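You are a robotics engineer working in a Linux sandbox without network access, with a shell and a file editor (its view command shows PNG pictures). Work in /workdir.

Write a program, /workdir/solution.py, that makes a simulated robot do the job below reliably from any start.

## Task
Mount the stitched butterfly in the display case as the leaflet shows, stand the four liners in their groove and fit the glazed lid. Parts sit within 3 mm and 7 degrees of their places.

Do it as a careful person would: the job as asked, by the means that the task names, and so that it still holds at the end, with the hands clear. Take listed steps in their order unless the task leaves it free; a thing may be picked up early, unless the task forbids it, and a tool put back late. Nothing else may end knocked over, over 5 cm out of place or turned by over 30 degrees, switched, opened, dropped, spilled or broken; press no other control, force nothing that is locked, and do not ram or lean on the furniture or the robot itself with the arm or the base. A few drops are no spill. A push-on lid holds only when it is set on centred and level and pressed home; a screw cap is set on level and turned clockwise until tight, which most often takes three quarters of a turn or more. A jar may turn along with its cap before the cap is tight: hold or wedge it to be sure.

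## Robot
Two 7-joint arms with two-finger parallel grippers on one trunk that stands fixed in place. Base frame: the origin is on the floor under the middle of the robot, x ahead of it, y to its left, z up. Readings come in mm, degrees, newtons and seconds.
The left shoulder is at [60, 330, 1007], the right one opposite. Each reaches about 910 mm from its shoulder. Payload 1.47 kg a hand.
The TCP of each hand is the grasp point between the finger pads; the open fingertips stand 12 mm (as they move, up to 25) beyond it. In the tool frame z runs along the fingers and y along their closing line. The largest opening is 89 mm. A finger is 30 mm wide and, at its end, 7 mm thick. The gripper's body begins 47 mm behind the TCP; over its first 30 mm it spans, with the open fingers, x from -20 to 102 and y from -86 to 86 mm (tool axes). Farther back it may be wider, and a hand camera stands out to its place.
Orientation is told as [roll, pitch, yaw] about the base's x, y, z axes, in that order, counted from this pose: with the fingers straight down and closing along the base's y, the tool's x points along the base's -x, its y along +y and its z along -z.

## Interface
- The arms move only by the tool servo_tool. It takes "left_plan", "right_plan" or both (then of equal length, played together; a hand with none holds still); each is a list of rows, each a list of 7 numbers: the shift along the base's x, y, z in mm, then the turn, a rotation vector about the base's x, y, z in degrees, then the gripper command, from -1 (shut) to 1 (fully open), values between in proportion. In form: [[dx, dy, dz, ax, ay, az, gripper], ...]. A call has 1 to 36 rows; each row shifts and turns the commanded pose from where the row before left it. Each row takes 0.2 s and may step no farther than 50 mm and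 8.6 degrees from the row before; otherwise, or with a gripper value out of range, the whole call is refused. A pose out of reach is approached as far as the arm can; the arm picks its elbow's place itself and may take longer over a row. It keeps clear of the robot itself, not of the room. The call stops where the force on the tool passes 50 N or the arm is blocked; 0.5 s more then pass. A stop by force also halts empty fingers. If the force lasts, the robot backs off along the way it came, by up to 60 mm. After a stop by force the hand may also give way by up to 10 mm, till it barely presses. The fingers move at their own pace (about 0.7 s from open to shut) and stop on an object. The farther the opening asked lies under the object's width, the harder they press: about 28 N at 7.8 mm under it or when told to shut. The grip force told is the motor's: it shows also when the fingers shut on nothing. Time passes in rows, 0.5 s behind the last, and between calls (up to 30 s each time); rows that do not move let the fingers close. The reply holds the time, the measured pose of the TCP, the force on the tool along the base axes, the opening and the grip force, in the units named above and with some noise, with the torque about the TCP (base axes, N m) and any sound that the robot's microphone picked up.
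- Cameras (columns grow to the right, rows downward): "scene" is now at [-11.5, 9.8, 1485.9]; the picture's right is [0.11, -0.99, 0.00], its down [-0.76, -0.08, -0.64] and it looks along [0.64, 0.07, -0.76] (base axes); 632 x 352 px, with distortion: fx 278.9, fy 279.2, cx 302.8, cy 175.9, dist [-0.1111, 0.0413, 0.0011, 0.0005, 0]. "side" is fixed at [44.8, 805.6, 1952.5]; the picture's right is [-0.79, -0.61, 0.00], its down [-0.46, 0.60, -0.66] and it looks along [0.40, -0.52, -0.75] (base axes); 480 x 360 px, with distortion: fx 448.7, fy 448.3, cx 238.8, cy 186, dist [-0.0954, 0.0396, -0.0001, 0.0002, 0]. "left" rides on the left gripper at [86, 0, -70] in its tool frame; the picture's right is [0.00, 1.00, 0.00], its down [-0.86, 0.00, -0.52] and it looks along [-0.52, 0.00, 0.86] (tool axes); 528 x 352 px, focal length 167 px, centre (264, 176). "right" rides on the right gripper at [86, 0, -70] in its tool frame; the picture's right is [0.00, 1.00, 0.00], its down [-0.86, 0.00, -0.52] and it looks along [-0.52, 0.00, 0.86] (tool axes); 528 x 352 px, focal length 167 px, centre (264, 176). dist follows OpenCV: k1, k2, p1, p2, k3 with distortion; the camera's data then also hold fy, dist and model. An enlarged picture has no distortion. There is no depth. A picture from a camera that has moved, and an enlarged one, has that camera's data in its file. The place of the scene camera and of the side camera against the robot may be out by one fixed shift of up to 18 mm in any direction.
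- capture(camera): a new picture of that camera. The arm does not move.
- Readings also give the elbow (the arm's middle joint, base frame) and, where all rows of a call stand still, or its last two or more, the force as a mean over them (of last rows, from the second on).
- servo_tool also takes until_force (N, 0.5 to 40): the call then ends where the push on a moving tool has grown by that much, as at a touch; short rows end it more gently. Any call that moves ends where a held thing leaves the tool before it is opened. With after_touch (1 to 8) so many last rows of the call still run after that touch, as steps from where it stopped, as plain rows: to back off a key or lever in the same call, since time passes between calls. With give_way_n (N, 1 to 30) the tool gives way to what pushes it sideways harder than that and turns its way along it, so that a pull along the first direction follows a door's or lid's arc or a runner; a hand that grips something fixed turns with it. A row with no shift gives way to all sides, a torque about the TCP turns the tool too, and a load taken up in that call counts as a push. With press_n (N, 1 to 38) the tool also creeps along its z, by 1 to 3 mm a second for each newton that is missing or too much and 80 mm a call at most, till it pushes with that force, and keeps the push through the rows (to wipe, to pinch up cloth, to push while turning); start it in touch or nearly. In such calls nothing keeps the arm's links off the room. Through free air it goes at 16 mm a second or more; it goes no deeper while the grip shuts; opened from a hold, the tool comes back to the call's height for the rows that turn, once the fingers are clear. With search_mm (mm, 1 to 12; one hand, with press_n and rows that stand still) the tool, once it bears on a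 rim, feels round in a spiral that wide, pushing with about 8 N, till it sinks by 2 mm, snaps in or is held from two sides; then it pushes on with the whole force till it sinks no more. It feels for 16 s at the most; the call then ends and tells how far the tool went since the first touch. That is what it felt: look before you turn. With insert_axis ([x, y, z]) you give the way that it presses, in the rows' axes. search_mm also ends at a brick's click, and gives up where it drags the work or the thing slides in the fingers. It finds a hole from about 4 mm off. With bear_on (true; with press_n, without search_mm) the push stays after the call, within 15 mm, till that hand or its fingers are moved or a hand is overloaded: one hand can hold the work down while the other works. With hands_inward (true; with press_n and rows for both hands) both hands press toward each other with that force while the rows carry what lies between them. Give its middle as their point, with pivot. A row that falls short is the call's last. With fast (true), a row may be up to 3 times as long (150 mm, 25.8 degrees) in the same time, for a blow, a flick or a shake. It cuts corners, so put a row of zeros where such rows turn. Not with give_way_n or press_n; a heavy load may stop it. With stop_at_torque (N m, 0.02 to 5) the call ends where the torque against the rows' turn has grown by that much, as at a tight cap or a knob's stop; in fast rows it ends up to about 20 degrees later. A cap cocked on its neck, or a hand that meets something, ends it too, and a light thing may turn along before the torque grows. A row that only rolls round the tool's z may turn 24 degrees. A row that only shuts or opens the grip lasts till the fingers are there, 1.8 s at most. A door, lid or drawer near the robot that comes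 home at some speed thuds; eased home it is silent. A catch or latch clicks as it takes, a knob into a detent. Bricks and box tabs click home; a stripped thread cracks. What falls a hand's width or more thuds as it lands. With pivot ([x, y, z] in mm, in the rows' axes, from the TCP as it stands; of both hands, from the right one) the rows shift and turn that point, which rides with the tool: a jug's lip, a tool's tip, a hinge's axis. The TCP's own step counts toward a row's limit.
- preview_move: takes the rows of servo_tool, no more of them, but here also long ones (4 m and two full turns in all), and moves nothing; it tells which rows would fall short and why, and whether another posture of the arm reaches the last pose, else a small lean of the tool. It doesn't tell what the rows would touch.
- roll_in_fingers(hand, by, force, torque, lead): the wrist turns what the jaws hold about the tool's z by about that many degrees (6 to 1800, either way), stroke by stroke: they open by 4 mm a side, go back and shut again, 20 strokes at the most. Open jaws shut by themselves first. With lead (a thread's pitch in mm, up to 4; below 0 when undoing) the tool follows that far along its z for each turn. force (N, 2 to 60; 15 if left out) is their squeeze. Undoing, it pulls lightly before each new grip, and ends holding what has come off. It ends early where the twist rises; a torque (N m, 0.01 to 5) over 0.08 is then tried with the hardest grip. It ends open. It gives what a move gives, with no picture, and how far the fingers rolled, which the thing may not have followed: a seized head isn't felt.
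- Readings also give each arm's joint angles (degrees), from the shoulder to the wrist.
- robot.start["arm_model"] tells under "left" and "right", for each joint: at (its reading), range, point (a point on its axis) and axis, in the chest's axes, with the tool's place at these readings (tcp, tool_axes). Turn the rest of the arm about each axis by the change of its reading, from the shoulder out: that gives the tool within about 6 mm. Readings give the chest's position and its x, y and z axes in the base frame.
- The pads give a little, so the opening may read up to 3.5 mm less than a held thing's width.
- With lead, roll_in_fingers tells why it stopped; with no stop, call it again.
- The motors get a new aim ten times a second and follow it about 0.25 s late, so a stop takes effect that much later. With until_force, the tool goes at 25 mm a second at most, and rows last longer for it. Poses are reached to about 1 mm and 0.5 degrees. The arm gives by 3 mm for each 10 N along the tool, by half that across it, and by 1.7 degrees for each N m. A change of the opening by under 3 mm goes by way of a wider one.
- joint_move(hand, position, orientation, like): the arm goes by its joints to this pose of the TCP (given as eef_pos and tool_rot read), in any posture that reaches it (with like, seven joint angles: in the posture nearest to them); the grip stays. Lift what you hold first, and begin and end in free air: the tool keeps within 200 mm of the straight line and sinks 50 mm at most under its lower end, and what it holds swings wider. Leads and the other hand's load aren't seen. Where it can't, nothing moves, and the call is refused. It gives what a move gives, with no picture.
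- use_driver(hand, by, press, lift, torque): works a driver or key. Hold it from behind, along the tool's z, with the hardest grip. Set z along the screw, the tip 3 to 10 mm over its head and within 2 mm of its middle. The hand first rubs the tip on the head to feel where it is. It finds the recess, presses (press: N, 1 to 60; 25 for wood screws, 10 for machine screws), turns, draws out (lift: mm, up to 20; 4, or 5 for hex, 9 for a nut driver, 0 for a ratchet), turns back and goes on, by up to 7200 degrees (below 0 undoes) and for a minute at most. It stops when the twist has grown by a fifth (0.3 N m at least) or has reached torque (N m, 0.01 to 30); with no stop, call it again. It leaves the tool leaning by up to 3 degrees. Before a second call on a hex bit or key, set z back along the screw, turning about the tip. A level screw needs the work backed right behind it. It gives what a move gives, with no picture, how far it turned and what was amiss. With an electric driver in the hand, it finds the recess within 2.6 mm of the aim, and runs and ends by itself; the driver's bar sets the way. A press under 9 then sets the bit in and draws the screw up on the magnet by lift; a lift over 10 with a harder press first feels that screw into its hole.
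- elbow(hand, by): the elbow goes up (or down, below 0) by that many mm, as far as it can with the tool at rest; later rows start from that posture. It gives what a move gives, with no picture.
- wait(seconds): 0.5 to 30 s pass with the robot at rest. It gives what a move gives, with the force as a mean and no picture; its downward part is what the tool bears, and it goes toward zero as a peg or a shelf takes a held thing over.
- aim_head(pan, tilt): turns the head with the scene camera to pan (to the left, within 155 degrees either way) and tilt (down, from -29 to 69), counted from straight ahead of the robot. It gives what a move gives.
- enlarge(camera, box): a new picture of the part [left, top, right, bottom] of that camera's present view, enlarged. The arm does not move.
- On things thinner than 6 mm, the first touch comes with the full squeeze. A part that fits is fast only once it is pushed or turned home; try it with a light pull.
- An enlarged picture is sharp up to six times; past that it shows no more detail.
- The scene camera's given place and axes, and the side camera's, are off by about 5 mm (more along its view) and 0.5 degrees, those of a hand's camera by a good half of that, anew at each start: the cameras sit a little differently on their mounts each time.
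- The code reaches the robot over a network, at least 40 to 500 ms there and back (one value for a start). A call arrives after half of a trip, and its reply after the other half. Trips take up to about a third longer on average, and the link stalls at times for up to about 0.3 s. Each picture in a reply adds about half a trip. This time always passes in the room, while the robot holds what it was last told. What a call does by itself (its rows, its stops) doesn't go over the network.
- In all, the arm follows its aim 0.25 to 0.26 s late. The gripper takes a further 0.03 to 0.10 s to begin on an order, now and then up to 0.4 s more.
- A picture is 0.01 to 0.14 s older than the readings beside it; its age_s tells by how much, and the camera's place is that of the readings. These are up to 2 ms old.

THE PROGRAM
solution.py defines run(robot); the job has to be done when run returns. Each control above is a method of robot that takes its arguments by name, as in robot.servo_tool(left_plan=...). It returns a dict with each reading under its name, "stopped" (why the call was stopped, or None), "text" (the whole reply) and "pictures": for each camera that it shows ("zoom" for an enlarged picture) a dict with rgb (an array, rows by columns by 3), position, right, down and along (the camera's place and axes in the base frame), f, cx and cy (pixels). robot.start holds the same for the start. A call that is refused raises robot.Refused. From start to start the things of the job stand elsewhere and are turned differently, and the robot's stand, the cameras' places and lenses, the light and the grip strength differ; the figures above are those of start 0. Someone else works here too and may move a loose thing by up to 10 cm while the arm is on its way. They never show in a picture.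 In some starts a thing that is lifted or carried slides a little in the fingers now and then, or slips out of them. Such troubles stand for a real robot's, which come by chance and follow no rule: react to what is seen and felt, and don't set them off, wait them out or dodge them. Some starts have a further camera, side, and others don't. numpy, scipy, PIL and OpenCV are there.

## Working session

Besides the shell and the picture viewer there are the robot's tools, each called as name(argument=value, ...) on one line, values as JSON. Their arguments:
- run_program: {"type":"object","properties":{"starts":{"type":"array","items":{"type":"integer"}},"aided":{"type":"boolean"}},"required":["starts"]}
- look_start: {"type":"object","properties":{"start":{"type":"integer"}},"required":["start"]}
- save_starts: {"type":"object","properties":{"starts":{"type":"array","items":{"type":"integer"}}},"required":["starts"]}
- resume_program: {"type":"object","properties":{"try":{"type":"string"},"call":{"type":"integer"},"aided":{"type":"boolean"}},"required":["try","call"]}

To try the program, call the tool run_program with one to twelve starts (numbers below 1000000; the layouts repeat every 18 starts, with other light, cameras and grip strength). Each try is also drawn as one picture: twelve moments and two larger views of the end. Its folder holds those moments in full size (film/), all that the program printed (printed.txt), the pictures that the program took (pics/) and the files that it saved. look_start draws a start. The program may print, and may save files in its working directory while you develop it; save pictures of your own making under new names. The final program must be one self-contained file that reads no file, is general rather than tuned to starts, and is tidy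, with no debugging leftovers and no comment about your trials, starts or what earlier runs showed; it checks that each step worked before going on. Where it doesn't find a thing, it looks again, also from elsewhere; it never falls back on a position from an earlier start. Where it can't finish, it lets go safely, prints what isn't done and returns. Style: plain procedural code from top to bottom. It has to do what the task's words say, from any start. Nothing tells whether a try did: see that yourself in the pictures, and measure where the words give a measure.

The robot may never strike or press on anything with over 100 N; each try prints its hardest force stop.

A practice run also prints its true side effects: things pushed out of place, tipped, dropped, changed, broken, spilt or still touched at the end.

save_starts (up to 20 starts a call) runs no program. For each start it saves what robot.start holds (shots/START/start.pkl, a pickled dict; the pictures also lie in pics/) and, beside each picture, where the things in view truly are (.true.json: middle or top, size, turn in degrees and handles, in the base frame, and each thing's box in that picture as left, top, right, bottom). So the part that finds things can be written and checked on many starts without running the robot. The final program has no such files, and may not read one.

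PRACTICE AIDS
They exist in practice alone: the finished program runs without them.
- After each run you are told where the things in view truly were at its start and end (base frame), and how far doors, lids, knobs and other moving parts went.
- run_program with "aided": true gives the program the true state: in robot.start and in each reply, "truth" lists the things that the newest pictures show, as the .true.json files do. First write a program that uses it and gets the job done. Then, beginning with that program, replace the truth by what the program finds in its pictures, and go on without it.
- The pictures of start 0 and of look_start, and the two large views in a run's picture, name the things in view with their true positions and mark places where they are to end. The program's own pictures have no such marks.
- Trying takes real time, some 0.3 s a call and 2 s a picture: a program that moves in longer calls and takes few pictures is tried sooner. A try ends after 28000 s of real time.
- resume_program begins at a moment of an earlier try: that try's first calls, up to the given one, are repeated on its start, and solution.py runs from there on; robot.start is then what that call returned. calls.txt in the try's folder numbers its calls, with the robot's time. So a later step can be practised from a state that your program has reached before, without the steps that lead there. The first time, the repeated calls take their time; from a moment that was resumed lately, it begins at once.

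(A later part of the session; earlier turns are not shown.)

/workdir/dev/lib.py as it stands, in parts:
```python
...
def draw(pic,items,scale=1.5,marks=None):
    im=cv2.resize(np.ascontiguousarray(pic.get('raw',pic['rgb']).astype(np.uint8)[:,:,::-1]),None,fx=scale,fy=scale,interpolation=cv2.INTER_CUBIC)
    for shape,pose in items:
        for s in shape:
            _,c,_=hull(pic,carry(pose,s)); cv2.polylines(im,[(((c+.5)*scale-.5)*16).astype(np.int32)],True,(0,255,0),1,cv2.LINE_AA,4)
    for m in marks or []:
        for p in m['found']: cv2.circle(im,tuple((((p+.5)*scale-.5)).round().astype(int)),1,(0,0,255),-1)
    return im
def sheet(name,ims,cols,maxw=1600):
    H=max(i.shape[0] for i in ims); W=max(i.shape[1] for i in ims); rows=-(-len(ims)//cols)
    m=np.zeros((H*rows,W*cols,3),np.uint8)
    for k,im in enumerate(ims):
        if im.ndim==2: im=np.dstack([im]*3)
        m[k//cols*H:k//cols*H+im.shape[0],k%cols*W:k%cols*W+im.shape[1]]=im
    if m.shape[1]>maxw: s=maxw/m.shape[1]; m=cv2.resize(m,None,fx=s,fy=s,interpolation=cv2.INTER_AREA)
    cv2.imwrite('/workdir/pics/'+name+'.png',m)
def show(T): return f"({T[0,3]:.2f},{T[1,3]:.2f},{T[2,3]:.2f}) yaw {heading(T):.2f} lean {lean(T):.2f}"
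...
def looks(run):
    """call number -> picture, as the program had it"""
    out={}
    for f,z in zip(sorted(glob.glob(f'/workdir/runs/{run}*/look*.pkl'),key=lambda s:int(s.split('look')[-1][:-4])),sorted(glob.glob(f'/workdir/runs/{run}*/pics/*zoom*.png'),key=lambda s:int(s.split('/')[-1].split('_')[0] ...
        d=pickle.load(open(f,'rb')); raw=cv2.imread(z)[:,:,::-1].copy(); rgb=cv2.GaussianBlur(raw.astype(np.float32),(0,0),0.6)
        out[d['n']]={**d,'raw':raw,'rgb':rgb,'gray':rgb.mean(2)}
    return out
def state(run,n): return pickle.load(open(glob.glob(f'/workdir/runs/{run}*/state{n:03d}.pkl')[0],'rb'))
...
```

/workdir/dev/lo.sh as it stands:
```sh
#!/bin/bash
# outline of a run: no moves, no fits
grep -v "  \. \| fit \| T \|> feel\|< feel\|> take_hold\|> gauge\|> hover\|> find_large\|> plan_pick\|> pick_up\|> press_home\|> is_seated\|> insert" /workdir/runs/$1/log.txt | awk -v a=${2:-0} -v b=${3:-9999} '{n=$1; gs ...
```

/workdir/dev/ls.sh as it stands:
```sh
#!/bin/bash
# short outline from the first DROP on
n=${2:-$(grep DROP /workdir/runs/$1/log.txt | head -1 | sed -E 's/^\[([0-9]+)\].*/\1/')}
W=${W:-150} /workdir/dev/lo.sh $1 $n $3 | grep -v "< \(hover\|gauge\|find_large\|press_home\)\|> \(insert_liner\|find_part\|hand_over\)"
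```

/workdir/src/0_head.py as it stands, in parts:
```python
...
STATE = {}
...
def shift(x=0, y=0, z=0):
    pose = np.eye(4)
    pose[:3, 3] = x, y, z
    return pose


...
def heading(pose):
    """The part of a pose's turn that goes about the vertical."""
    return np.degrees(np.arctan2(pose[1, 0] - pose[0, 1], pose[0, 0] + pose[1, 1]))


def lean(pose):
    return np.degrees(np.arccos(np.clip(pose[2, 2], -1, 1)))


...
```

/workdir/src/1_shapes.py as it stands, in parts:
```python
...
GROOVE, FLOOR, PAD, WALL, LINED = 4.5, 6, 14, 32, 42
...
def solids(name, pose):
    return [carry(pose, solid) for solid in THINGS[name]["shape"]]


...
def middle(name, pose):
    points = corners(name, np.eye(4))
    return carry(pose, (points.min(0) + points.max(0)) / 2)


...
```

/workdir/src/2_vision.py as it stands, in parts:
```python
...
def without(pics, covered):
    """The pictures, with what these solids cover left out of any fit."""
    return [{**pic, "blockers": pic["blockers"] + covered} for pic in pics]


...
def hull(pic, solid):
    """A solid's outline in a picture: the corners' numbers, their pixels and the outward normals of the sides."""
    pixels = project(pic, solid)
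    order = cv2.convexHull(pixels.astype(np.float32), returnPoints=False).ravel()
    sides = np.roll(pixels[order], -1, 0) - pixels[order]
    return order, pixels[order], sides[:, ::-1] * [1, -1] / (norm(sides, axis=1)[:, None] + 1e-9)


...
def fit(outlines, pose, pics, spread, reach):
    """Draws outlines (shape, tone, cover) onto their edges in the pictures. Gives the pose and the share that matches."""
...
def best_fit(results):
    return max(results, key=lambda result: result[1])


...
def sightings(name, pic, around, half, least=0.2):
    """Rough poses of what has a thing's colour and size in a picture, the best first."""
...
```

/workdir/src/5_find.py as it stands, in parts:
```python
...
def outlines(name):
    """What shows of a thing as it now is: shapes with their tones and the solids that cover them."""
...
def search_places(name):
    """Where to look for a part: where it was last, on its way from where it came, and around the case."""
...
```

run_program(starts=[201,205,210,213], aided=true)

```text
start 201: the program ran to its end; ended at 1085 s after 629 calls; force stops 0; side effects: none; picture: runs/024_start201/film.png
truly, at the start (base frame, mm): display case middle [731.0, -27.0, 756.0], turned -90.0 degrees; hind wing middle [538.0, 122.0, 755.0], turned -83.0 degrees; fore wing middle [628.0, 148.0, 759.0], turned -83.0 degrees; hind wing middle [523.0, 254.0, 755.0], turned -83.0 degrees; fore wing middle [616.0, 249.0, 759.0], turned -83.0 degrees; butterfly body middle [534.0, 188.0, 763.0], turned -83.0 degrees; long liner middle [608.0, -50.0, 763.0], turned -97.0 degrees; long liner middle [572.0, -46.0, 763.0], turned -97.0 degrees; short liner middle [536.0, -41.0, 763.0], turned -97.0 degrees; short liner middle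 [501.0, -36.0, 763.0], turned -97.0 degrees; glazed lid middle [599.0, -339.0, 754.0], turned -109.0 degrees; wing board middle [576.0, 193.0, 747.0], turned -83.0 degrees; liner block middle [554.0, -43.0, 747.0], turned -97.0 degrees
truly, at the end (base frame, mm): display case middle [731.0, -28.0, 756.0], turned -91.0 degrees; hind wing middle [711.0, -3.0, 755.0], turned -91.0 degrees; fore wing middle [755.0, 8.0, 759.0], turned -91.0 degrees; hind wing middle [711.0, -52.0, 755.0], turned -91.0 degrees; fore wing middle [754.0, -65.0, 759.0], turned -91.0 degrees; butterfly body middle [728.0, -28.0, 763.0], turned -91.0 degrees; long liner middle [798.0, -28.0, 763.0], turned 89.0 degrees; long liner middle [665.0, -27.0, 763.0], turned -91.0 degrees; short liner middle [732.0, 54.0, 763.0], turned 179.0 degrees; short liner middle [730.0, -110.0, 763.0], turned -1.0 degrees; glazed lid middle [732.0, -27.0, 786.0], turned -91.0 degrees; wing board middle [576.0, 198.0, 747.0], turned -83.0 degrees
calls 629 real 1797 sim 1084.5 mounted 10

start 205: the program ran to its end; ended at 1868 s after 970 calls; force stops 0; side effects: none; picture: runs/024_start205/film.png
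truly, at the start (base frame, mm): display case middle [631.0, 4.0, 756.0], turned -94.0 degrees; hind wing middle [441.0, 174.0, 755.0], turned -81.0 degrees; fore wing middle [619.0, 234.0, 753.0], turned -148.0 degrees; hind wing middle [421.0, 304.0, 755.0], turned -81.0 degrees; fore wing middle [515.0, 304.0, 759.0], turned -81.0 degrees; butterfly body middle [435.0, 240.0, 763.0], turned -81.0 degrees; long liner middle [512.0, 15.0, 763.0], turned -90.0 degrees; long liner middle [476.0, 15.0, 763.0], turned -90.0 degrees; short liner middle [440.0, 15.0, 763.0], turned -90.0 degrees; short liner middle [404.0, 15.0, 763.0], turned -90.0 degrees; glazed lid middle [507.0, -248.0, 754.0], turned 104.0 degrees; liner block middle [458.0, 15.0, 747.0], turned -90.0 degrees; wing board middle [477.0, 246.0, 747.0], turned -81.0 degrees; butterfly leaflet middle [830.0, 15.0, 873.0], turned -90.0 degrees
truly, at the end (base frame, mm): display case middle [600.0, -12.0, 756.0], turned -95.0 degrees; hind wing middle [582.0, 14.0, 756.0], turned -95.0 degrees; fore wing middle [626.0, 21.0, 760.0], turned -95.0 degrees; hind wing middle [578.0, -35.0, 756.0], turned -92.0 degrees; fore wing middle [623.0, -50.0, 764.0], turned -89.0 degrees; butterfly body middle [596.0, -12.0, 763.0], turned -95.0 degrees; long liner middle [666.0, -18.0, 763.0], turned 85.0 degrees; long liner middle [533.0, -7.0, 763.0], turned -95.0 degrees; short liner middle [607.0, 69.0, 763.0], turned -5.0 degrees; short liner middle [593.0, -92.0, 763.0], turned -5.0 degrees; glazed lid middle [527.0, -54.0, 787.0], turned 100.0 degrees; butterfly leaflet middle [830.0, 15.0, 873.0], turned -90.0 degrees; liner block middle [455.0, -225.0, 747.0], turned -89.0 degrees; wing board middle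 [477.0, 248.0, 747.0], turned -81.0 degrees; embroidery hoop middle [704.0, 288.0, 744.0], turned -20.0 degrees; lint roller middle [660.0, 510.0, 766.0], turned -85.0 degrees
truly, parts that move: teal iron dial turns from 0 (shut) to 270 (open) degrees: 0 at the start, 0 to 0 on the way, 0 at the end
UNFINISHED the lid doesn't go in
calls 970 real 3013 sim 1867.4 mounted 9

start 210: the program ran to its end; ended at 1001 s after 606 calls; force stops 0; side effects: none; picture: runs/024_start210/film.png
truly, at the start (base frame, mm): display case middle [637.0, -35.0, 756.0], turned -90.0 degrees; hind wing middle [436.0, 135.0, 755.0], turned -91.0 degrees; fore wing middle [619.0, 128.0, 753.0], turned 163.0 degrees; hind wing middle [438.0, 267.0, 755.0], turned -91.0 degrees; fore wing middle [530.0, 251.0, 759.0], turned -91.0 degrees; butterfly body middle [441.0, 201.0, 763.0], turned -91.0 degrees; long liner middle [508.0, -32.0, 763.0], turned -95.0 degrees; long liner middle [472.0, -29.0, 763.0], turned -95.0 degrees; short liner middle [436.0, -26.0, 763.0], turned -95.0 degrees; short liner middle [401.0, -23.0, 763.0], turned -95.0 degrees; glazed lid middle [472.0, -268.0, 754.0], turned -157.0 degrees; wing board middle [484.0, 200.0, 747.0], turned -91.0 degrees; liner block middle [454.0, -28.0, 747.0], turned -95.0 degrees
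truly, at the end (base frame, mm): display case middle [638.0, -44.0, 756.0], turned -90.0 degrees; hind wing middle [618.0, -19.0, 755.0], turned -90.0 degrees; fore wing middle [661.0, -7.0, 759.0], turned -90.0 degrees; hind wing middle [618.0, -68.0, 755.0], turned -91.0 degrees; fore wing middle [661.0, -81.0, 759.0], turned -91.0 degrees; butterfly body middle [635.0, -44.0, 763.0], turned -90.0 degrees; long liner middle [704.0, -44.0, 763.0], turned -90.0 degrees; long liner middle [571.0, -43.0, 763.0], turned -90.0 degrees; short liner middle [638.0, 38.0, 763.0], turned 0.0 degrees; short liner middle [638.0, -125.0, 763.0], turned 0.0 degrees; glazed lid middle [638.0, -43.0, 786.0], turned -90.0 degrees; wing board middle [484.0, 200.0, 747.0], turned -91.0 degrees; lint roller middle [660.0, 460.0, 766.0], turned -85.0 degrees
calls 606 real 1613 sim 1000.7 mounted 10

start 213: the program ran to its end; ended at 1472 s after 740 calls; force stops 0; side effects: none; picture: runs/024_start213/film.png
truly, at the start (base frame, mm): display case middle [573.0, 121.0, 756.0], turned -88.0 degrees; hind wing middle [381.0, 274.0, 755.0], turned -88.0 degrees; fore wing middle [473.0, 292.0, 759.0], turned -88.0 degrees; hind wing middle [378.0, 406.0, 755.0], turned -88.0 degrees; fore wing middle [470.0, 394.0, 759.0], turned -88.0 degrees; butterfly body middle [568.0, 305.0, 757.0], turned 53.0 degrees; long liner middle [460.0, 113.0, 763.0], turned -90.0 degrees; long liner middle [424.0, 113.0, 763.0], turned -90.0 degrees; short liner middle [388.0, 113.0, 763.0], turned -90.0 degrees; short liner middle [352.0, 113.0, 763.0], turned -90.0 degrees; glazed lid middle [476.0, -174.0, 754.0], turned 88.0 degrees; liner block middle [406.0,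 113.0, 747.0], turned -90.0 degrees; wing board middle [426.0, 342.0, 747.0], turned -88.0 degrees; butterfly leaflet middle [780.0, 117.0, 873.0], turned -90.0 degrees
truly, at the end (base frame, mm): display case middle [571.0, 108.0, 756.0], turned -87.0 degrees; hind wing middle [551.0, 131.0, 755.0], turned -87.0 degrees; fore wing middle [593.0, 145.0, 759.0], turned -88.0 degrees; hind wing middle [553.0, 82.0, 755.0], turned -87.0 degrees; fore wing middle [596.0, 72.0, 759.0], turned -87.0 degrees; butterfly body middle [568.0, 108.0, 763.0], turned -87.0 degrees; long liner middle [638.0, 111.0, 763.0], turned -87.0 degrees; long liner middle [505.0, 105.0, 763.0], turned 93.0 degrees; short liner middle [568.0, 189.0, 763.0], turned 3.0 degrees; short liner middle [575.0, 26.0, 763.0], turned 3.0 degrees; glazed lid middle [573.0, 109.0, 786.0], turned 93.0 degrees; wing board middle [426.0, 343.0, 747.0], turned -89.0 degrees; lint roller middle [610.0, 610.0, 766.0], turned -85.0 degrees; embroidery hoop middle [654.0, 388.0, 744.0], turned -20.0 degrees; liner block middle [402.0, 114.0, 747.0], turned -90.0 degrees; pattern sheet middle [640.0, -635.0, 740.0]
calls 740 real 2306 sim 1471.7 mounted 10
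```

```bash
cd /workdir/dev; W=130 ./ls.sh 024_start205 | cut -c1-150 | grep -v "> take_hold\|> pick_up\|< insert True\|> is_seated\|> press_home\|> insert " | head -190
```

```text
[109] DROP left hind wing 0.56
[109] < insert False 
[110] > set_down left hind wing left (1.7,-4.5,-35.3|8.5,0.0)
[117] > recognise_wing left hind wing (522.0,128.9,740.0|-135.0,0.0)
[126] < recognise_wing [left hind wing,(520.8,123.1,740.9|-8.5,24.9)] 
[126] < plan_pick [left,[[(-0.8,-6.4,36.3|180.0,0.0),35.60],[(0.0,-0.0,-18.2|0.0,180.0),5],[(-0.9,5.2,35.8|-8.5,0.0),35]]] 
[132] < take_hold True 
[147] < hand_over (0.0,0.2,-19.0|0.0,180.0) 
[159] < hand_over (1.7,-5.0,-36.0|8.5,0.0) 
[161] < pick_up [left,(1.7,-5.0,-36.0|8.5,0.0)] 
[177] < is_seated True [-0.28 0.68 0.85 0.02 -0.15 0.42]
[177] > mount right hind wing
[182] < take_hold True 
[184] < pick_up [left,(-1.7,-5.2,-35.3|-8.5,0.0)] 
[197] < is_seated True [ 0.19 0.14 0.33 0.17 -0.12 0.31]
[197] > mount left fore wing
[202] < take_hold True 
[204] < pick_up [left,(1.9,1.8,-44.4|-48.0,0.0)] 
[217] < is_seated True [-0.3 -0.57 0.47 0.18 -0.01 -0.13]
[217] > mount right fore wing
[223] < take_hold True 
[225] < pick_up [left,(-1.9,2.0,-44.4|48.0,0.0)] 
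[228] DROP right fore wing 0.86
[228] < insert False 
[229] > set_down right fore wing left (-1.9,2.0,-44.4|48.0,0.0)
[236] > recognise_wing right fore wing (509.7,251.7,740.0|-45.0,0.0)
[244] < recognise_wing [right fore wing,(524.1,254.6,756.5|-82.2,44.9)] 
[244] < plan_pick [left,[[(-8.4,14.2,26.6|-150.0,45.0),66.29],[(0.0,-0.0,-9.8|0.0,180.0),12],[(-0.2,-2.7,44.7|-48.0,0.0),37.50]]] 
[248] < take_hold True 
[265] < hand_over (0.0,0.8,-10.1|0.0,180.0) 
[278] < hand_over (-1.9,1.6,-44.8|48.0,0.0) 
[280] < pick_up [left,(-1.9,1.6,-44.8|48.0,0.0)] 
[298] < is_seated True [-0.27 -0.2 1.11 -0.03 -0.1 0.53]
[298] > mount body
[303] < take_hold True 
[305] < pick_up [left,(0.0,0.7,-48.8|0.0,0.0)] 
[308] DROP body 0.82
[308] < insert False 
[309] > set_down body left (0.0,0.7,-48.8|0.0,0.0)
[316] > identify_body (546.3,70.1,740.0|-165.0,0.0) pic
[320] < identify_body [body,(554.6,44.2,759.9|-58.7,77.5)] 
[320] < plan_pick [left,[[(28.5,-0.0,21.4|-90.0,45.0),19.80],None]] 
[324] < take_hold True 
[327] > set_down body left (0.0,-5.5,-35.6|90.0,45.0)
[333] < pick_up [None,None] 
[335] > identify_body (434.5,251.9,740.0|-160.0,0.0) pic
[339] < identify_body [body,(443.8,227.0,757.9|-69.4,85.4)] 
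[339] < plan_pick [right,[[(23.3,-0.3,3.8|89.4,85.4),19.93],[(0.0,0.0,48.3|0.0,0.0),10]]] 
[346] < take_hold True 
[348] > set_down body right (-0.1,-1.5,-23.4|-89.4,85.4)
[351] < pick_up [None,None] 
[355] > identify_body (434.5,249.9,740.0|-160.0,0.0) pic
[359] < identify_body [body,(445.7,225.9,758.5|-68.3,86.5)] 
[359] < plan_pick [right,[[(22.9,-0.4,3.2|88.3,86.5),20.10],[(0.0,0.0,48.3|0.0,0.0),10]]] 
[367] < take_hold True 
[382] < hand_over (0.0,-0.3,-47.3|0.0,0.0) 
[384] < pick_up [left,(0.0,-0.3,-47.3|0.0,0.0)] 
[404] > identify_body (595.1,-9.4,740.0|-5.0,0.0) pic
[408] < identify_body [body,(600.1,-8.6,808.4|72.2,167.3)] 
[408] < plan_pick [right,[[(0.0,-8.1,-8.4|180.0,165.0),8.00],[(0.0,0.0,48.3|0.0,0.0),10]]] 
[416] < take_hold False 
[416] < pick_up [None,None] 
[420] > identify_body (593.5,-9.7,740.0|-5.0,0.0) pic
[426] < identify_body [body,(601.2,-10.9,809.2|44.0,164.6)] 
[426] < plan_pick [right,[[(0.0,3.5,-11.5|180.0,165.0),8.00],[(0.0,0.0,48.3|0.0,0.0),10]]] 
[434] < take_hold False 
[434] < pick_up [None,None] 
[438] > identify_body (594.6,-7.9,740.0|-5.0,0.0) pic
[443] < identify_body [body,(600.4,-9.0,808.5|65.3,166.9)] 
[443] < plan_pick [right,[[(0.0,-3.8,-8.7|0.0,180.0),8.00],[(0.0,0.0,48.3|0.0,0.0),10]]] 
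[451] < take_hold False 
[451] < pick_up [None,None] 
[455] > identify_body (591.8,-8.1,740.0|-5.0,0.0) pic
[461] < identify_body [body,(587.8,-9.7,753.8|-96.1,14.2)] 
[461] < plan_pick [left,[[(0.0,-20.9,46.7|0.0,15.0),9.20],[(0.0,-0.0,-8.7|0.0,180.0),8],[(0.0,0.0,48.3|0.0,0.0),10]]] 
[465] < take_hold True 
[480] < hand_over (-0.0,0.1,-8.1|0.0,180.0) 
[492] < hand_over (0.0,0.2,-48.5|0.0,0.0) 
[494] < pick_up [left,(0.0,0.2,-48.5|0.0,0.0)] 
[515] < is_seated True [-0.96 -0.92 0.01 -0.04 2.03 -0.2 ]
[515] > mount far liner
[524] < take_hold True 
[526] < pick_up [right,(0.0,0.7,-53.1|-90.0,0.0)] 
[529] DROP far liner 0.88
[529] < insert False 
[530] > set_down far liner right (0.0,0.7,-53.1|-90.0,0.0)
[535] > find_loose_liner far liner
[541] < find_loose_liner (646.5,-50.9,765.3|84.9,7.6) 
[541] < plan_pick [right,[[(0.0,0.0,52.7|90.0,0.0),6]]] 
[546] < take_hold True 
[549] < pick_up [right,(0.0,-0.3,-52.9|-90.0,0.0)] 
[560] < insert_liner True 
[568] < is_seated True [0.04 0.15 0. 0. 0. 0.16]
[568] > mount near liner
[575] < take_hold True 
[577] < pick_up [right,(0.0,-0.6,-52.1|-90.0,0.0)] 
[589] < insert_liner True 
[597] < is_seated True [ 0.08 2.41 0. 0. 0. -0.25]
[597] > mount left liner
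[604] < take_hold True 
[606] < pick_up [right,(0.0,1.0,-52.6|90.0,0.0)] 
[609] DROP left liner 0.19
[609] < insert False 
[610] > set_down left liner right (0.0,1.0,-52.6|90.0,0.0)
[615] > find_loose_liner left liner
[621] < find_loose_liner (433.0,-171.6,756.9|105.1,86.0) 
[621] < plan_pick [right,[[(65.0,23.4,18.5|-90.0,90.0),37.00],[(0.0,-0.0,-12.7|0.0,180.0),6],[(0.0,0.0,52.7|-90.0,0.0),6]]] 
[627] < take_hold False 
[627] < pick_up [None,None] 
[627] > find_loose_liner left liner
[633] < find_loose_liner (440.0,-158.0,759.8|105.0,92.0) 
[633] < plan_pick [left,[[(41.0,21.5,18.5|-90.0,90.0),37.00],[(0.0,0.0,52.7|-90.0,0.0),6]]] 
[641] < take_hold False 
[641] < pick_up [None,None] 
[641] > find_loose_liner left liner
[649] < find_loose_liner (438.8,-159.4,759.2|-74.3,90.7) 
[649] < plan_pick [right,[[(-57.0,-20.5,18.5|-90.0,90.0),37.00],[(0.0,0.0,52.7|-90.0,0.0),6]]] 
[653] < take_hold True 
[668] < hand_over (0.0,0.1,-52.2|90.0,0.0) 
[670] < pick_up [left,(0.0,0.1,-52.2|90.0,0.0)] 
[682] < insert_liner True 
[690] < is_seated True [-0.05 0.69 0. 0. 0. 0.51]
[690] > mount right liner
[700] < take_hold True 
[702] < pick_up [right,(0.0,-0.2,-52.4|90.0,0.0)] 
[715] < insert_liner True 
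[723] < is_seated True [-0.06 -0.36 0. 0. 0. -0.05]
[723] > mount lid
[730] < take_hold True 
[732] < pick_up [right,(75.5,0.5,-42.4|-90.0,0.0)] 
[735] DROP lid 0.84
[735] < insert False 
[736] > set_down lid right (75.5,0.5,-42.4|-90.0,0.0)
[741] > find_loose_lid
[761] < find_loose_lid (600.5,-11.6,763.3|-94.9,14.7) 
[761] < plan_pick [None,None] 
[761] > sweep_clear lid
[766] < pick_up [None,None] 
[766] > find_loose_lid
[787] < find_loose_lid (600.7,-11.5,763.6|-94.9,14.6) 
[787] < plan_pick [None,None] 
[787] > sweep_clear lid
[792] < pick_up [None,None] 
[792] > find_loose_lid
[812] < find_loose_lid (600.4,-11.2,763.1|-94.9,14.5) 
[812] < plan_pick [None,None] 
[812] > sweep_clear lid
[817] < pick_up [None,None] 
[817] > find_loose_lid
[838] < find_loose_lid (600.5,-10.6,764.3|-94.8,14.8) 
[838] < plan_pick [None,None] 
[838] > sweep_clear lid
[843] < pick_up [None,None] 
[843] > find_loose_lid
[863] < find_loose_lid (600.7,-11.3,763.5|-94.7,14.7) 
[863] < plan_pick [None,None] 
[863] > sweep_clear lid
[868] < pick_up [None,None] 
[868] > find_loose_lid
[888] < find_loose_lid (600.7,-10.7,764.0|-94.7,14.7) 
[888] < plan_pick [None,None] 
[888] > sweep_clear lid
[893] < pick_up [None,None] 
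[893] > find_loose_lid
[914] < find_loose_lid (600.5,-11.4,763.2|-94.7,14.8) 
[914] < plan_pick [None,None] 
[914] > sweep_clear lid
[919] < pick_up [None,None] 
[919] > find_loose_lid
[939] < find_loose_lid (600.5,-10.6,764.6|-94.8,14.8) 
[939] < plan_pick [None,None] 
[939] > sweep_clear lid
[944] < pick_up [None,None] 
[944] > find_loose_lid
[965] < find_loose_lid (600.7,-10.7,764.3|-94.8,14.6) 
[965] < plan_pick [None,None] 
[965] > sweep_clear lid
[970] < pick_up [None,None] 
[970] UNFINISHED the lid doesn't go in
```

View /workdir/runs/024_start205/film.png

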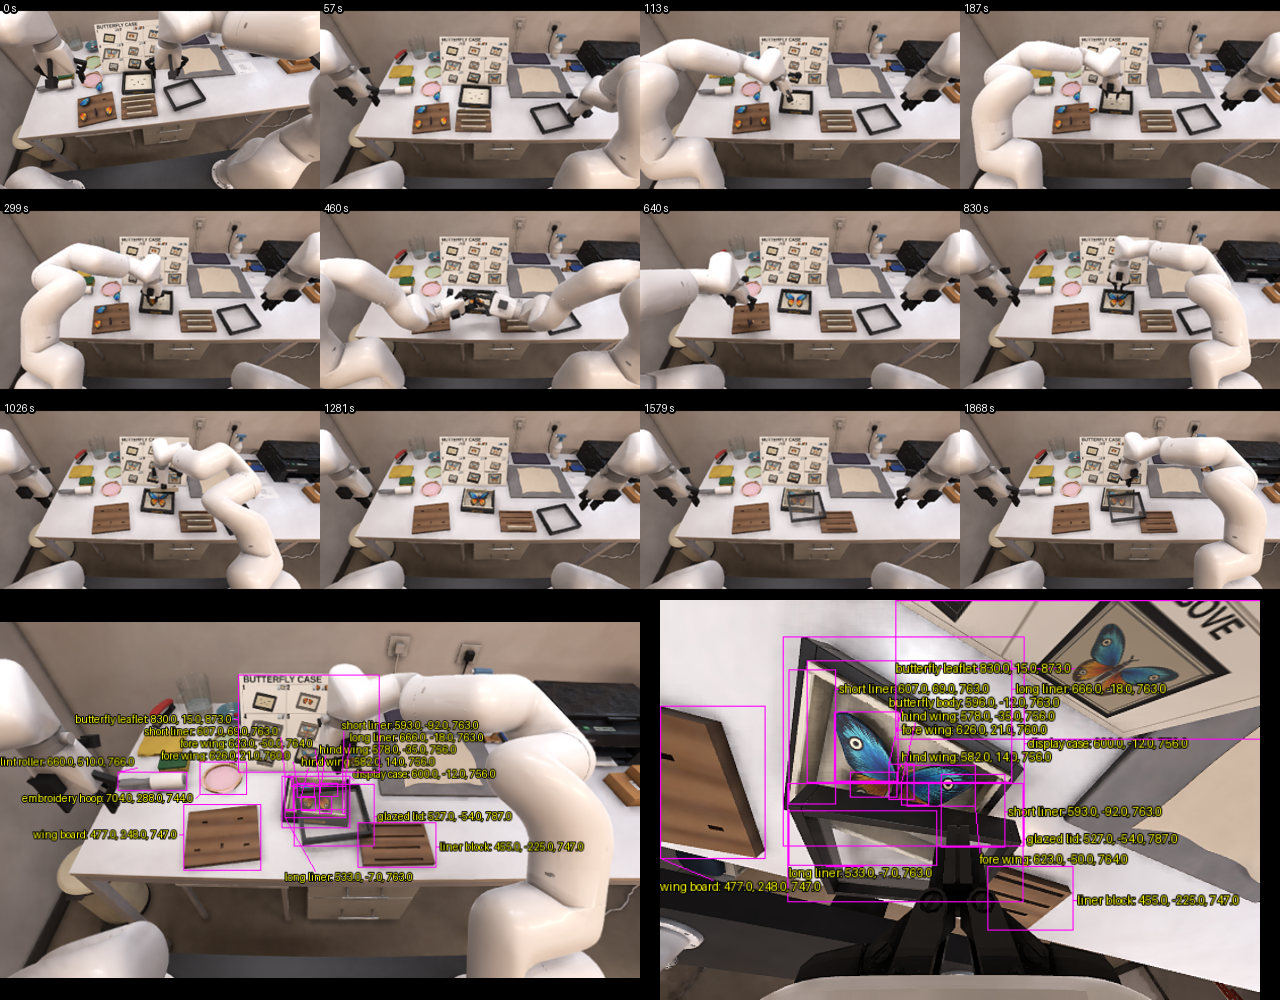

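```bash
cd /workdir/dev; grep -h "glazed lid\[" ../runs/024_start205/log.txt | sed -E 's/^(\[[0-9]+\]).*(glazed lid\[[^]]*\]y[-0-9]+t[0-9]+).*/\1 \2/' | tail -5; for r in 023_start22 024_start201 024_start210 024_start213; do echo $r; grep "find_loose_lid" ../runs/$r/log.txt | head -4;  grep -h "glazed lid\[" ../runs/$r/log.txt | sed -E 's/^(\[[0-9]+\]).*(glazed lid\[[^]]*\]y[-0-9]+t[0-9]+).*/\1 \2/' | tail -6; done; python3 - <<'E'
from lib import *
L=looks('024_start205'); ks=[k for k in L if 738<k<762]; print(ks)
sheet('c',[draw(L[k],[],1.) for k in ks[:6]],3)
E
```

```text
[5] glazed lid[507, -248, 754]y104t0
[32] glazed lid[471, -459, 754]y104t0
[741] glazed lid[570, -80, 789]y81t10
[768] glazed lid[527, -54, 787]y100t10
023_start22
[580]  > find_loose_lid
[586]  < find_loose_lid (548.1,-260.3,751.6|-86.4,5.7) 
[622]  > find_loose_lid
[628]  < find_loose_lid (572.9,-62.5,771.7|-85.8,0.2) 
[17] glazed lid[545, -315, 754]y-96t0
[37] glazed lid[516, -508, 754]y-95t0
[576] glazed lid[548, -259, 766]y-87t6
[597] glazed lid[572, -66, 805]y-85t0
[598] glazed lid[572, -66, 805]y-85t1
[618] glazed lid[573, -62, 786]y-87t0
024_start201
[542]  > find_loose_lid
[548]  < find_loose_lid (590.1,-592.3,739.7|-109.5,0.1) 
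[564]  > find_loose_lid
[570]  < find_loose_lid (590.6,-318.7,751.4|-100.6,5.4) 
[564] glazed lid[590, -320, 765]y-101t5
[580] glazed lid[587, -52, 804]y-90t0
[601] glazed lid[589, -50, 786]y-90t0
[613] glazed lid[589, -27, 786]y-90t0
[619] glazed lid[732, -27, 786]y-90t0
[628] glazed lid[732, -27, 786]y-91t0
024_start210
[546]  > find_loose_lid
[552]  < find_loose_lid (521.1,-358.2,752.6|-133.7,5.9) 
[5] glazed lid[472, -268, 754]y-157t0
[34] glazed lid[472, -509, 754]y-158t0
[584] glazed lid[587, -43, 786]y-89t0
[596] glazed lid[638, -43, 786]y-90t0
024_start213
[677]  > find_loose_lid
[683]  < find_loose_lid (460.1,-248.6,748.6|-90.4,4.3) 
[32] glazed lid[439, -338, 754]y88t0
[677] glazed lid[460, -250, 763]y89t4
[694] glazed lid[511, 104, 804]y93t1
[699] glazed lid[515, 104, 803]y93t0
[715] glazed lid[517, 107, 786]y93t0
[728] glazed lid[573, 109, 786]y93t0
[741, 743, 745, 747, 749, 751, 753, 756, 758, 761]
```

View /workdir/pics/c.png

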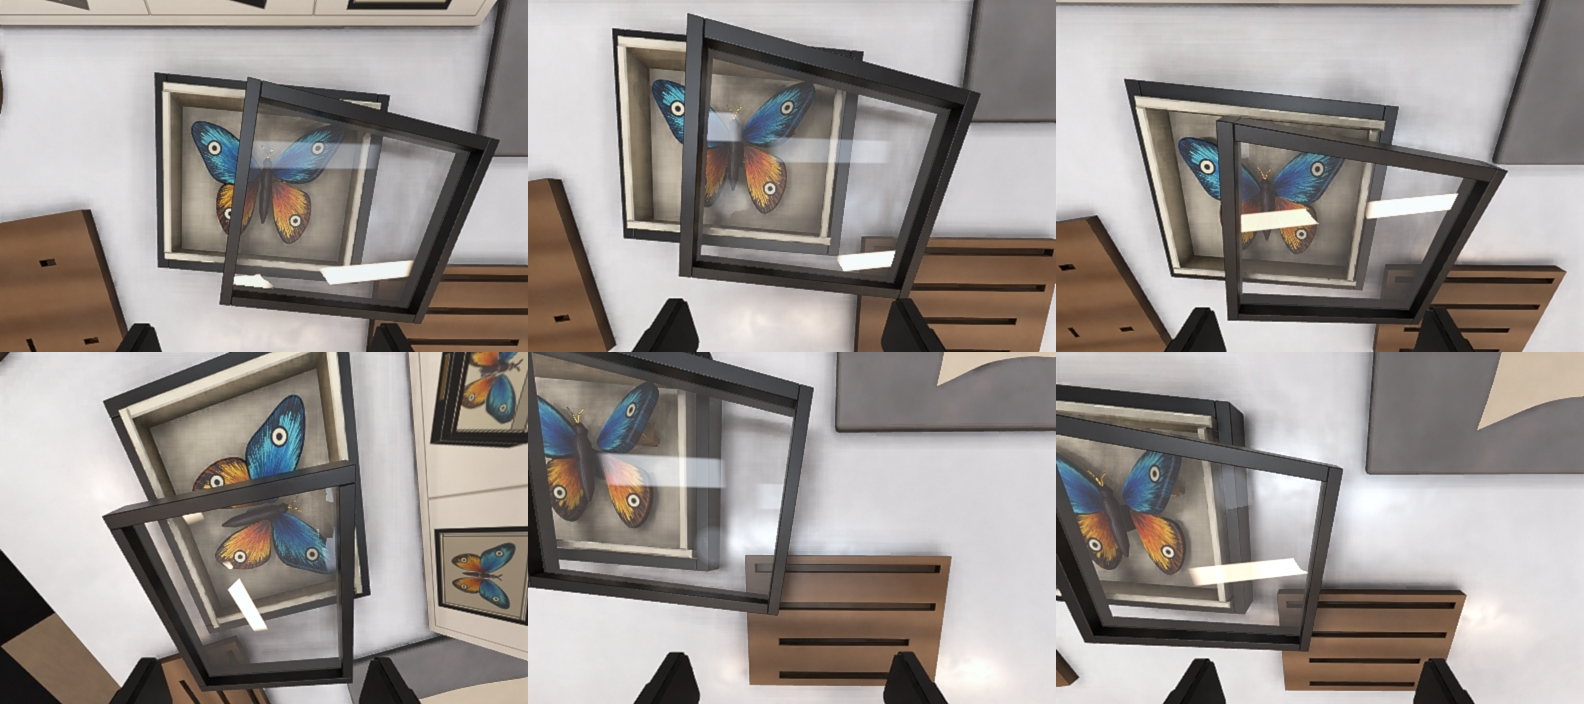

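```bash
cd /workdir/dev; cat > v10.py <<'E'
from lib import *
import re,time
def lid_from(pics,place):
    case = solids("case", STATE["at"]["case"])[:4]
    bare = {**pics[0], "rgb": pics[0]["rgb"].copy()}
    for wall in case:
        cv2.fillConvexPoly(bare["rgb"], np.int32(hull(bare, wall)[1]), (255, 255, 255))
    guesses = [STATE["at"]["case"] @ shift(z=WALL + 4)] + [shift(z=up) @ guess for up in (10, 30, 50) for guess
               in sightings("lid", {**bare, "pose": shift(z=-up) @ bare["pose"]}, place, 150, 0.1)[:2]]
    results = []
    for pose in guesses:
        g=pose
        for _ in range(2):
            pose, s = fit(outlines("lid"), pose, pics, [10, 10, 10, 6, 6, 8], 16)
        results.append((pose, fit(outlines("lid"), pose, without(pics, case), [0.01] * 6, 1)[1]))
        print('     ',show(g),'->',middle('lid',pose).round(),round(heading(pose)),round(lean(pose)),round(s,2),round(results[-1][1],2))
    return best_fit(results)
for run,n,j in (('024_start205',741,0),('024_start205',741,1),('024_start205',766,0),('024_start205',766,2),('023_start22',580,0),('023_start22',622,0),('024_start201',542,0),('024_start201',564,0),('024_start210',546,0),('024_start213',677,0))[int(sys.argv[1])::2]:
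    L=looks(run); STATE.update(state(run,n)); ks=[k for k in sorted(L) if k>n][3*j:3*j+3]; t=time.time()
    p,s=lid_from([L[k] for k in ks],search_places('lid')[j]); print(run,n,j,middle('lid',p).round(),round(heading(p)),round(lean(p)),round(s,2),round(time.time()-t),'s',flush=True)
E
python3 v10.py 0 > /tmp/a.txt & python3 v10.py 1; wait; cat /tmp/a.txt
```

```text
      (600.85,-13.12,776.00) yaw -95.04 lean 0.00 -> [602. -13. 753.] -95 2 0.46 0.55
      (570.60,-81.07,750.00) yaw -95.00 lean 0.00 -> [571. -81. 773.] -100 9 0.33 0.32
      (410.60,-141.07,750.00) yaw -95.00 lean 0.00 -> [ 424. -124.  802.] -96 19 0.25 0.25
      (570.60,-77.07,770.00) yaw -95.00 lean 0.00 -> [571. -80. 790.] -100 10 0.85 0.88
      (414.60,-169.07,770.00) yaw -50.00 lean 0.00 -> [ 408. -169.  768.] -55 19 0.13 0.13
      (574.60,-89.07,790.00) yaw -100.00 lean 0.00 -> [571. -80. 790.] -100 10 0.85 0.88
      (434.60,-173.07,790.00) yaw -85.00 lean 0.00 -> [ 442. -161.  792.] -84 13 0.18 0.18
024_start205 741 1 [571. -80. 790.] -100 10 0.88 7 s
      (600.85,-13.12,776.00) yaw -95.04 lean 0.00 -> [590. -28. 743.] -100 20 0.3 0.13
      (570.80,95.91,750.00) yaw -155.00 lean 0.00 -> [566.  95. 778.] -151 11 0.14 0.08
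      (566.80,347.91,750.00) yaw -155.00 lean 0.00 -> [567. 369. 742.] -148 28 0.11 0.1
      (546.80,115.91,770.00) yaw -85.00 lean 0.00 -> [552. 129. 806.] -87 6 0.17 0.16
      (582.80,327.91,770.00) yaw -155.00 lean 0.00 -> [578. 320. 823.] -139 27 0.1 0.11
      (558.80,139.91,790.00) yaw -85.00 lean 0.00 -> [573. 138. 819.] -89 8 0.18 0.17
      (582.80,303.91,790.00) yaw -70.00 lean 0.00 -> [586. 307. 754.] -78 13 0.12 0.11
024_start205 766 2 [573. 138. 819.] -89 8 0.17 8 s
      (573.47,-64.31,776.00) yaw -86.38 lean 0.00 -> [573. -63. 786.] -86 0 0.65 0.89
      (576.52,-28.42,750.00) yaw -175.00 lean 0.00 -> [571. -27. 760.] -176 0 0.3 0.28
      (480.52,-160.42,750.00) yaw -90.00 lean 0.00 -> [ 485. -154.  761.] -88 7 0.13 0.13
      (580.52,-60.42,770.00) yaw -85.00 lean 0.00 -> [573. -63. 786.] -86 0 0.65 0.89
      (432.52,-128.42,770.00) yaw -135.00 lean 0.00 -> [ 425. -121.  754.] -131 3 0.11 0.11
      (568.52,-68.42,790.00) yaw -85.00 lean 0.00 -> [573. -63. 786.] -86 0 0.65 0.89
      (716.52,-136.42,790.00) yaw -90.00 lean 0.00 -> [ 726. -108.  810.] -85 14 0.23 0.15
023_start22 622 0 [573. -63. 786.] -86 0 0.89 7 s
      (587.94,-50.71,776.00) yaw -90.16 lean 0.00 -> [587. -50. 752.] -90 4 0.62 0.1
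      (592.25,-318.52,750.00) yaw -100.00 lean 0.00 -> [ 592. -320.  766.] -101 5 0.87 0.87
      (524.25,-170.52,750.00) yaw -180.00 lean 0.00 -> [ 537. -158.  744.] -179 8 0.17 0.18
      (584.25,-306.52,770.00) yaw -95.00 lean 0.00 -> [ 592. -320.  766.] -101 5 0.87 0.87
      (520.25,-150.52,770.00) yaw -95.00 lean 0.00 -> [ 517. -126.  748.] -97 8 0.16 0.16
      (552.25,-302.52,790.00) yaw -10.00 lean 0.00 -> [ 578. -298.  799.] -14 16 0.26 0.26
      (528.25,-142.52,790.00) yaw -90.00 lean 0.00 -> [ 531. -133.  785.] -90 9 0.15 0.16
024_start201 564 0 [ 592. -320.  766.] -101 5 0.87 6 s
      (513.89,104.54,775.90) yaw -86.46 lean 0.00 -> [493. 119. 790.] -72 24 0.87 0.0
      (459.54,-250.80,749.90) yaw -90.00 lean 0.00 -> [ 461. -250.  763.] -90 4 0.89 0.89
      (383.54,-74.80,749.90) yaw -90.00 lean 0.00 -> [389. -65. 764.] -92 7 0.21 0.22
      (459.54,-238.80,769.90) yaw -90.00 lean 0.00 -> [ 461. -250.  763.] -90 4 0.89 0.89
      (383.54,-78.80,769.90) yaw -90.00 lean 0.00 -> [389. -65. 765.] -92 8 0.21 0.23
      (423.54,-238.80,789.90) yaw -180.00 lean 0.00 -> [ 446. -236.  784.] 179 13 0.31 0.3
      (591.54,-254.80,789.90) yaw -90.00 lean 0.00 -> [ 612. -250.  758.] -90 4 0.4 0.4
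024_start213 677 0 [ 461. -250.  763.] -90 4 0.89 7 s
      (600.85,-13.12,776.00) yaw -95.04 lean 0.00 -> [601.  -8. 791.] -95 3 0.24 0.02
      (571.45,-107.28,750.00) yaw -10.00 lean 0.00 -> [ 568. -108.  762.] -13 2 0.19 0.2
      (519.45,60.72,750.00) yaw -170.00 lean 0.00 -> [526.  53. 758.] -161 19 0.11 0.11
      (571.45,-75.28,770.00) yaw -100.00 lean 0.00 -> [571. -80. 790.] -100 10 0.82 0.86
      (547.45,84.72,770.00) yaw -25.00 lean 0.00 -> [546.  93. 773.] -24 9 0.1 0.09
      (575.45,-71.28,790.00) yaw -105.00 lean 0.00 -> [571. -80. 790.] -100 10 0.82 0.86
      (611.45,88.72,790.00) yaw -100.00 lean 0.00 -> [612.  94. 822.] -100 16 0.29 0.26
024_start205 741 0 [571. -80. 790.] -100 10 0.86 7 s
      (600.85,-13.12,776.00) yaw -95.04 lean 0.00 -> [601.  -8. 791.] -95 2 0.28 0.03
      (534.79,-75.46,750.00) yaw -170.00 lean 0.00 -> [541. -70. 782.] -171 10 0.28 0.29
      (694.79,-107.46,750.00) yaw -90.00 lean 0.00 -> [ 692. -108.  780.] -91 4 0.2 0.19
      (530.79,-51.46,770.00) yaw -80.00 lean 0.00 -> [528. -54. 787.] -80 11 0.85 0.86
      (606.79,-207.46,770.00) yaw -175.00 lean 0.00 -> [ 614. -211.  797.] -175 6 0.21 0.21
      (538.79,-47.46,790.00) yaw -80.00 lean 0.00 -> [528. -54. 787.] -80 11 0.85 0.86
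      (562.79,-207.46,790.00) yaw -175.00 lean 0.00 -> [ 556. -221.  788.] -170 15 0.28 0.28
024_start205 766 0 [528. -54. 787.] -80 11 0.86 6 s
      (572.02,-66.21,776.00) yaw -85.33 lean 0.00 -> [572. -76. 795.] -85 1 0.29 0.16
      (547.09,-262.72,750.00) yaw -90.00 lean 0.00 -> [ 549. -259.  766.] -86 6 0.72 0.77
      (483.09,-102.72,750.00) yaw -180.00 lean 0.00 -> [489. -97. 767.] -177 3 0.3 0.32
      (539.09,-254.72,770.00) yaw -80.00 lean 0.00 -> [ 549. -259.  766.] -86 6 0.72 0.77
      (483.09,-102.72,770.00) yaw -180.00 lean 0.00 -> [489. -97. 767.] -177 3 0.3 0.32
      (511.09,-258.72,790.00) yaw -180.00 lean 0.00 -> [ 513. -250.  809.] -175 8 0.16 0.15
      (675.09,-238.72,790.00) yaw -90.00 lean 0.00 -> [ 690. -239.  810.] -86 23 0.33 0.3
023_start22 580 0 [ 549. -259.  766.] -86 6 0.77 7 s
      (587.69,-50.80,776.00) yaw -90.11 lean 0.00 -> [588. -51. 790.] -90 0 0.0 0.0
      (591.26,-591.86,750.00) yaw -110.00 lean 0.00 -> [ 590. -592.  754.] -109 0 0.94 0.94
      (515.26,-399.86,750.00) yaw -15.00 lean 0.00 -> [ 503. -389.  737.] -17 18 0.13 0.13
      (563.26,-571.86,770.00) yaw -20.00 lean 0.00 -> [ 576. -568.  781.] -22 13 0.29 0.29
      (515.26,-399.86,770.00) yaw -95.00 lean 0.00 -> [ 525. -399.  752.] -95 10 0.16 0.15
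      (555.26,-567.86,790.00) yaw -20.00 lean 0.00 -> [ 576. -568.  781.] -22 13 0.29 0.29
      (527.26,-407.86,790.00) yaw -95.00 lean 0.00 -> [ 522. -395.  759.] -98 12 0.14 0.13
024_start201 542 0 [ 590. -592.  754.] -109 0 0.94 6 s
      (585.77,-44.94,775.90) yaw -90.49 lean 0.00 -> [588. -41. 751.] -90 18 0.54 0.26
      (522.61,-357.02,749.90) yaw -135.00 lean 0.00 -> [ 521. -360.  767.] -134 6 0.92 0.92
      (598.61,-201.02,749.90) yaw -45.00 lean 0.00 -> [ 596. -203.  779.] -43 4 0.25 0.27
      (522.61,-353.02,769.90) yaw -130.00 lean 0.00 -> [ 521. -360.  767.] -134 6 0.92 0.92
      (610.61,-217.02,769.90) yaw -45.00 lean 0.00 -> [ 613. -219.  780.] -44 6 0.32 0.35
      (502.61,-329.02,789.90) yaw -45.00 lean 0.00 -> [ 522. -336.  791.] -45 14 0.27 0.26
      (622.61,-217.02,789.90) yaw -130.00 lean 0.00 -> [ 622. -207.  782.] -134 6 0.34 0.35
024_start210 546 0 [ 521. -360.  767.] -134 6 0.92 7 s
```

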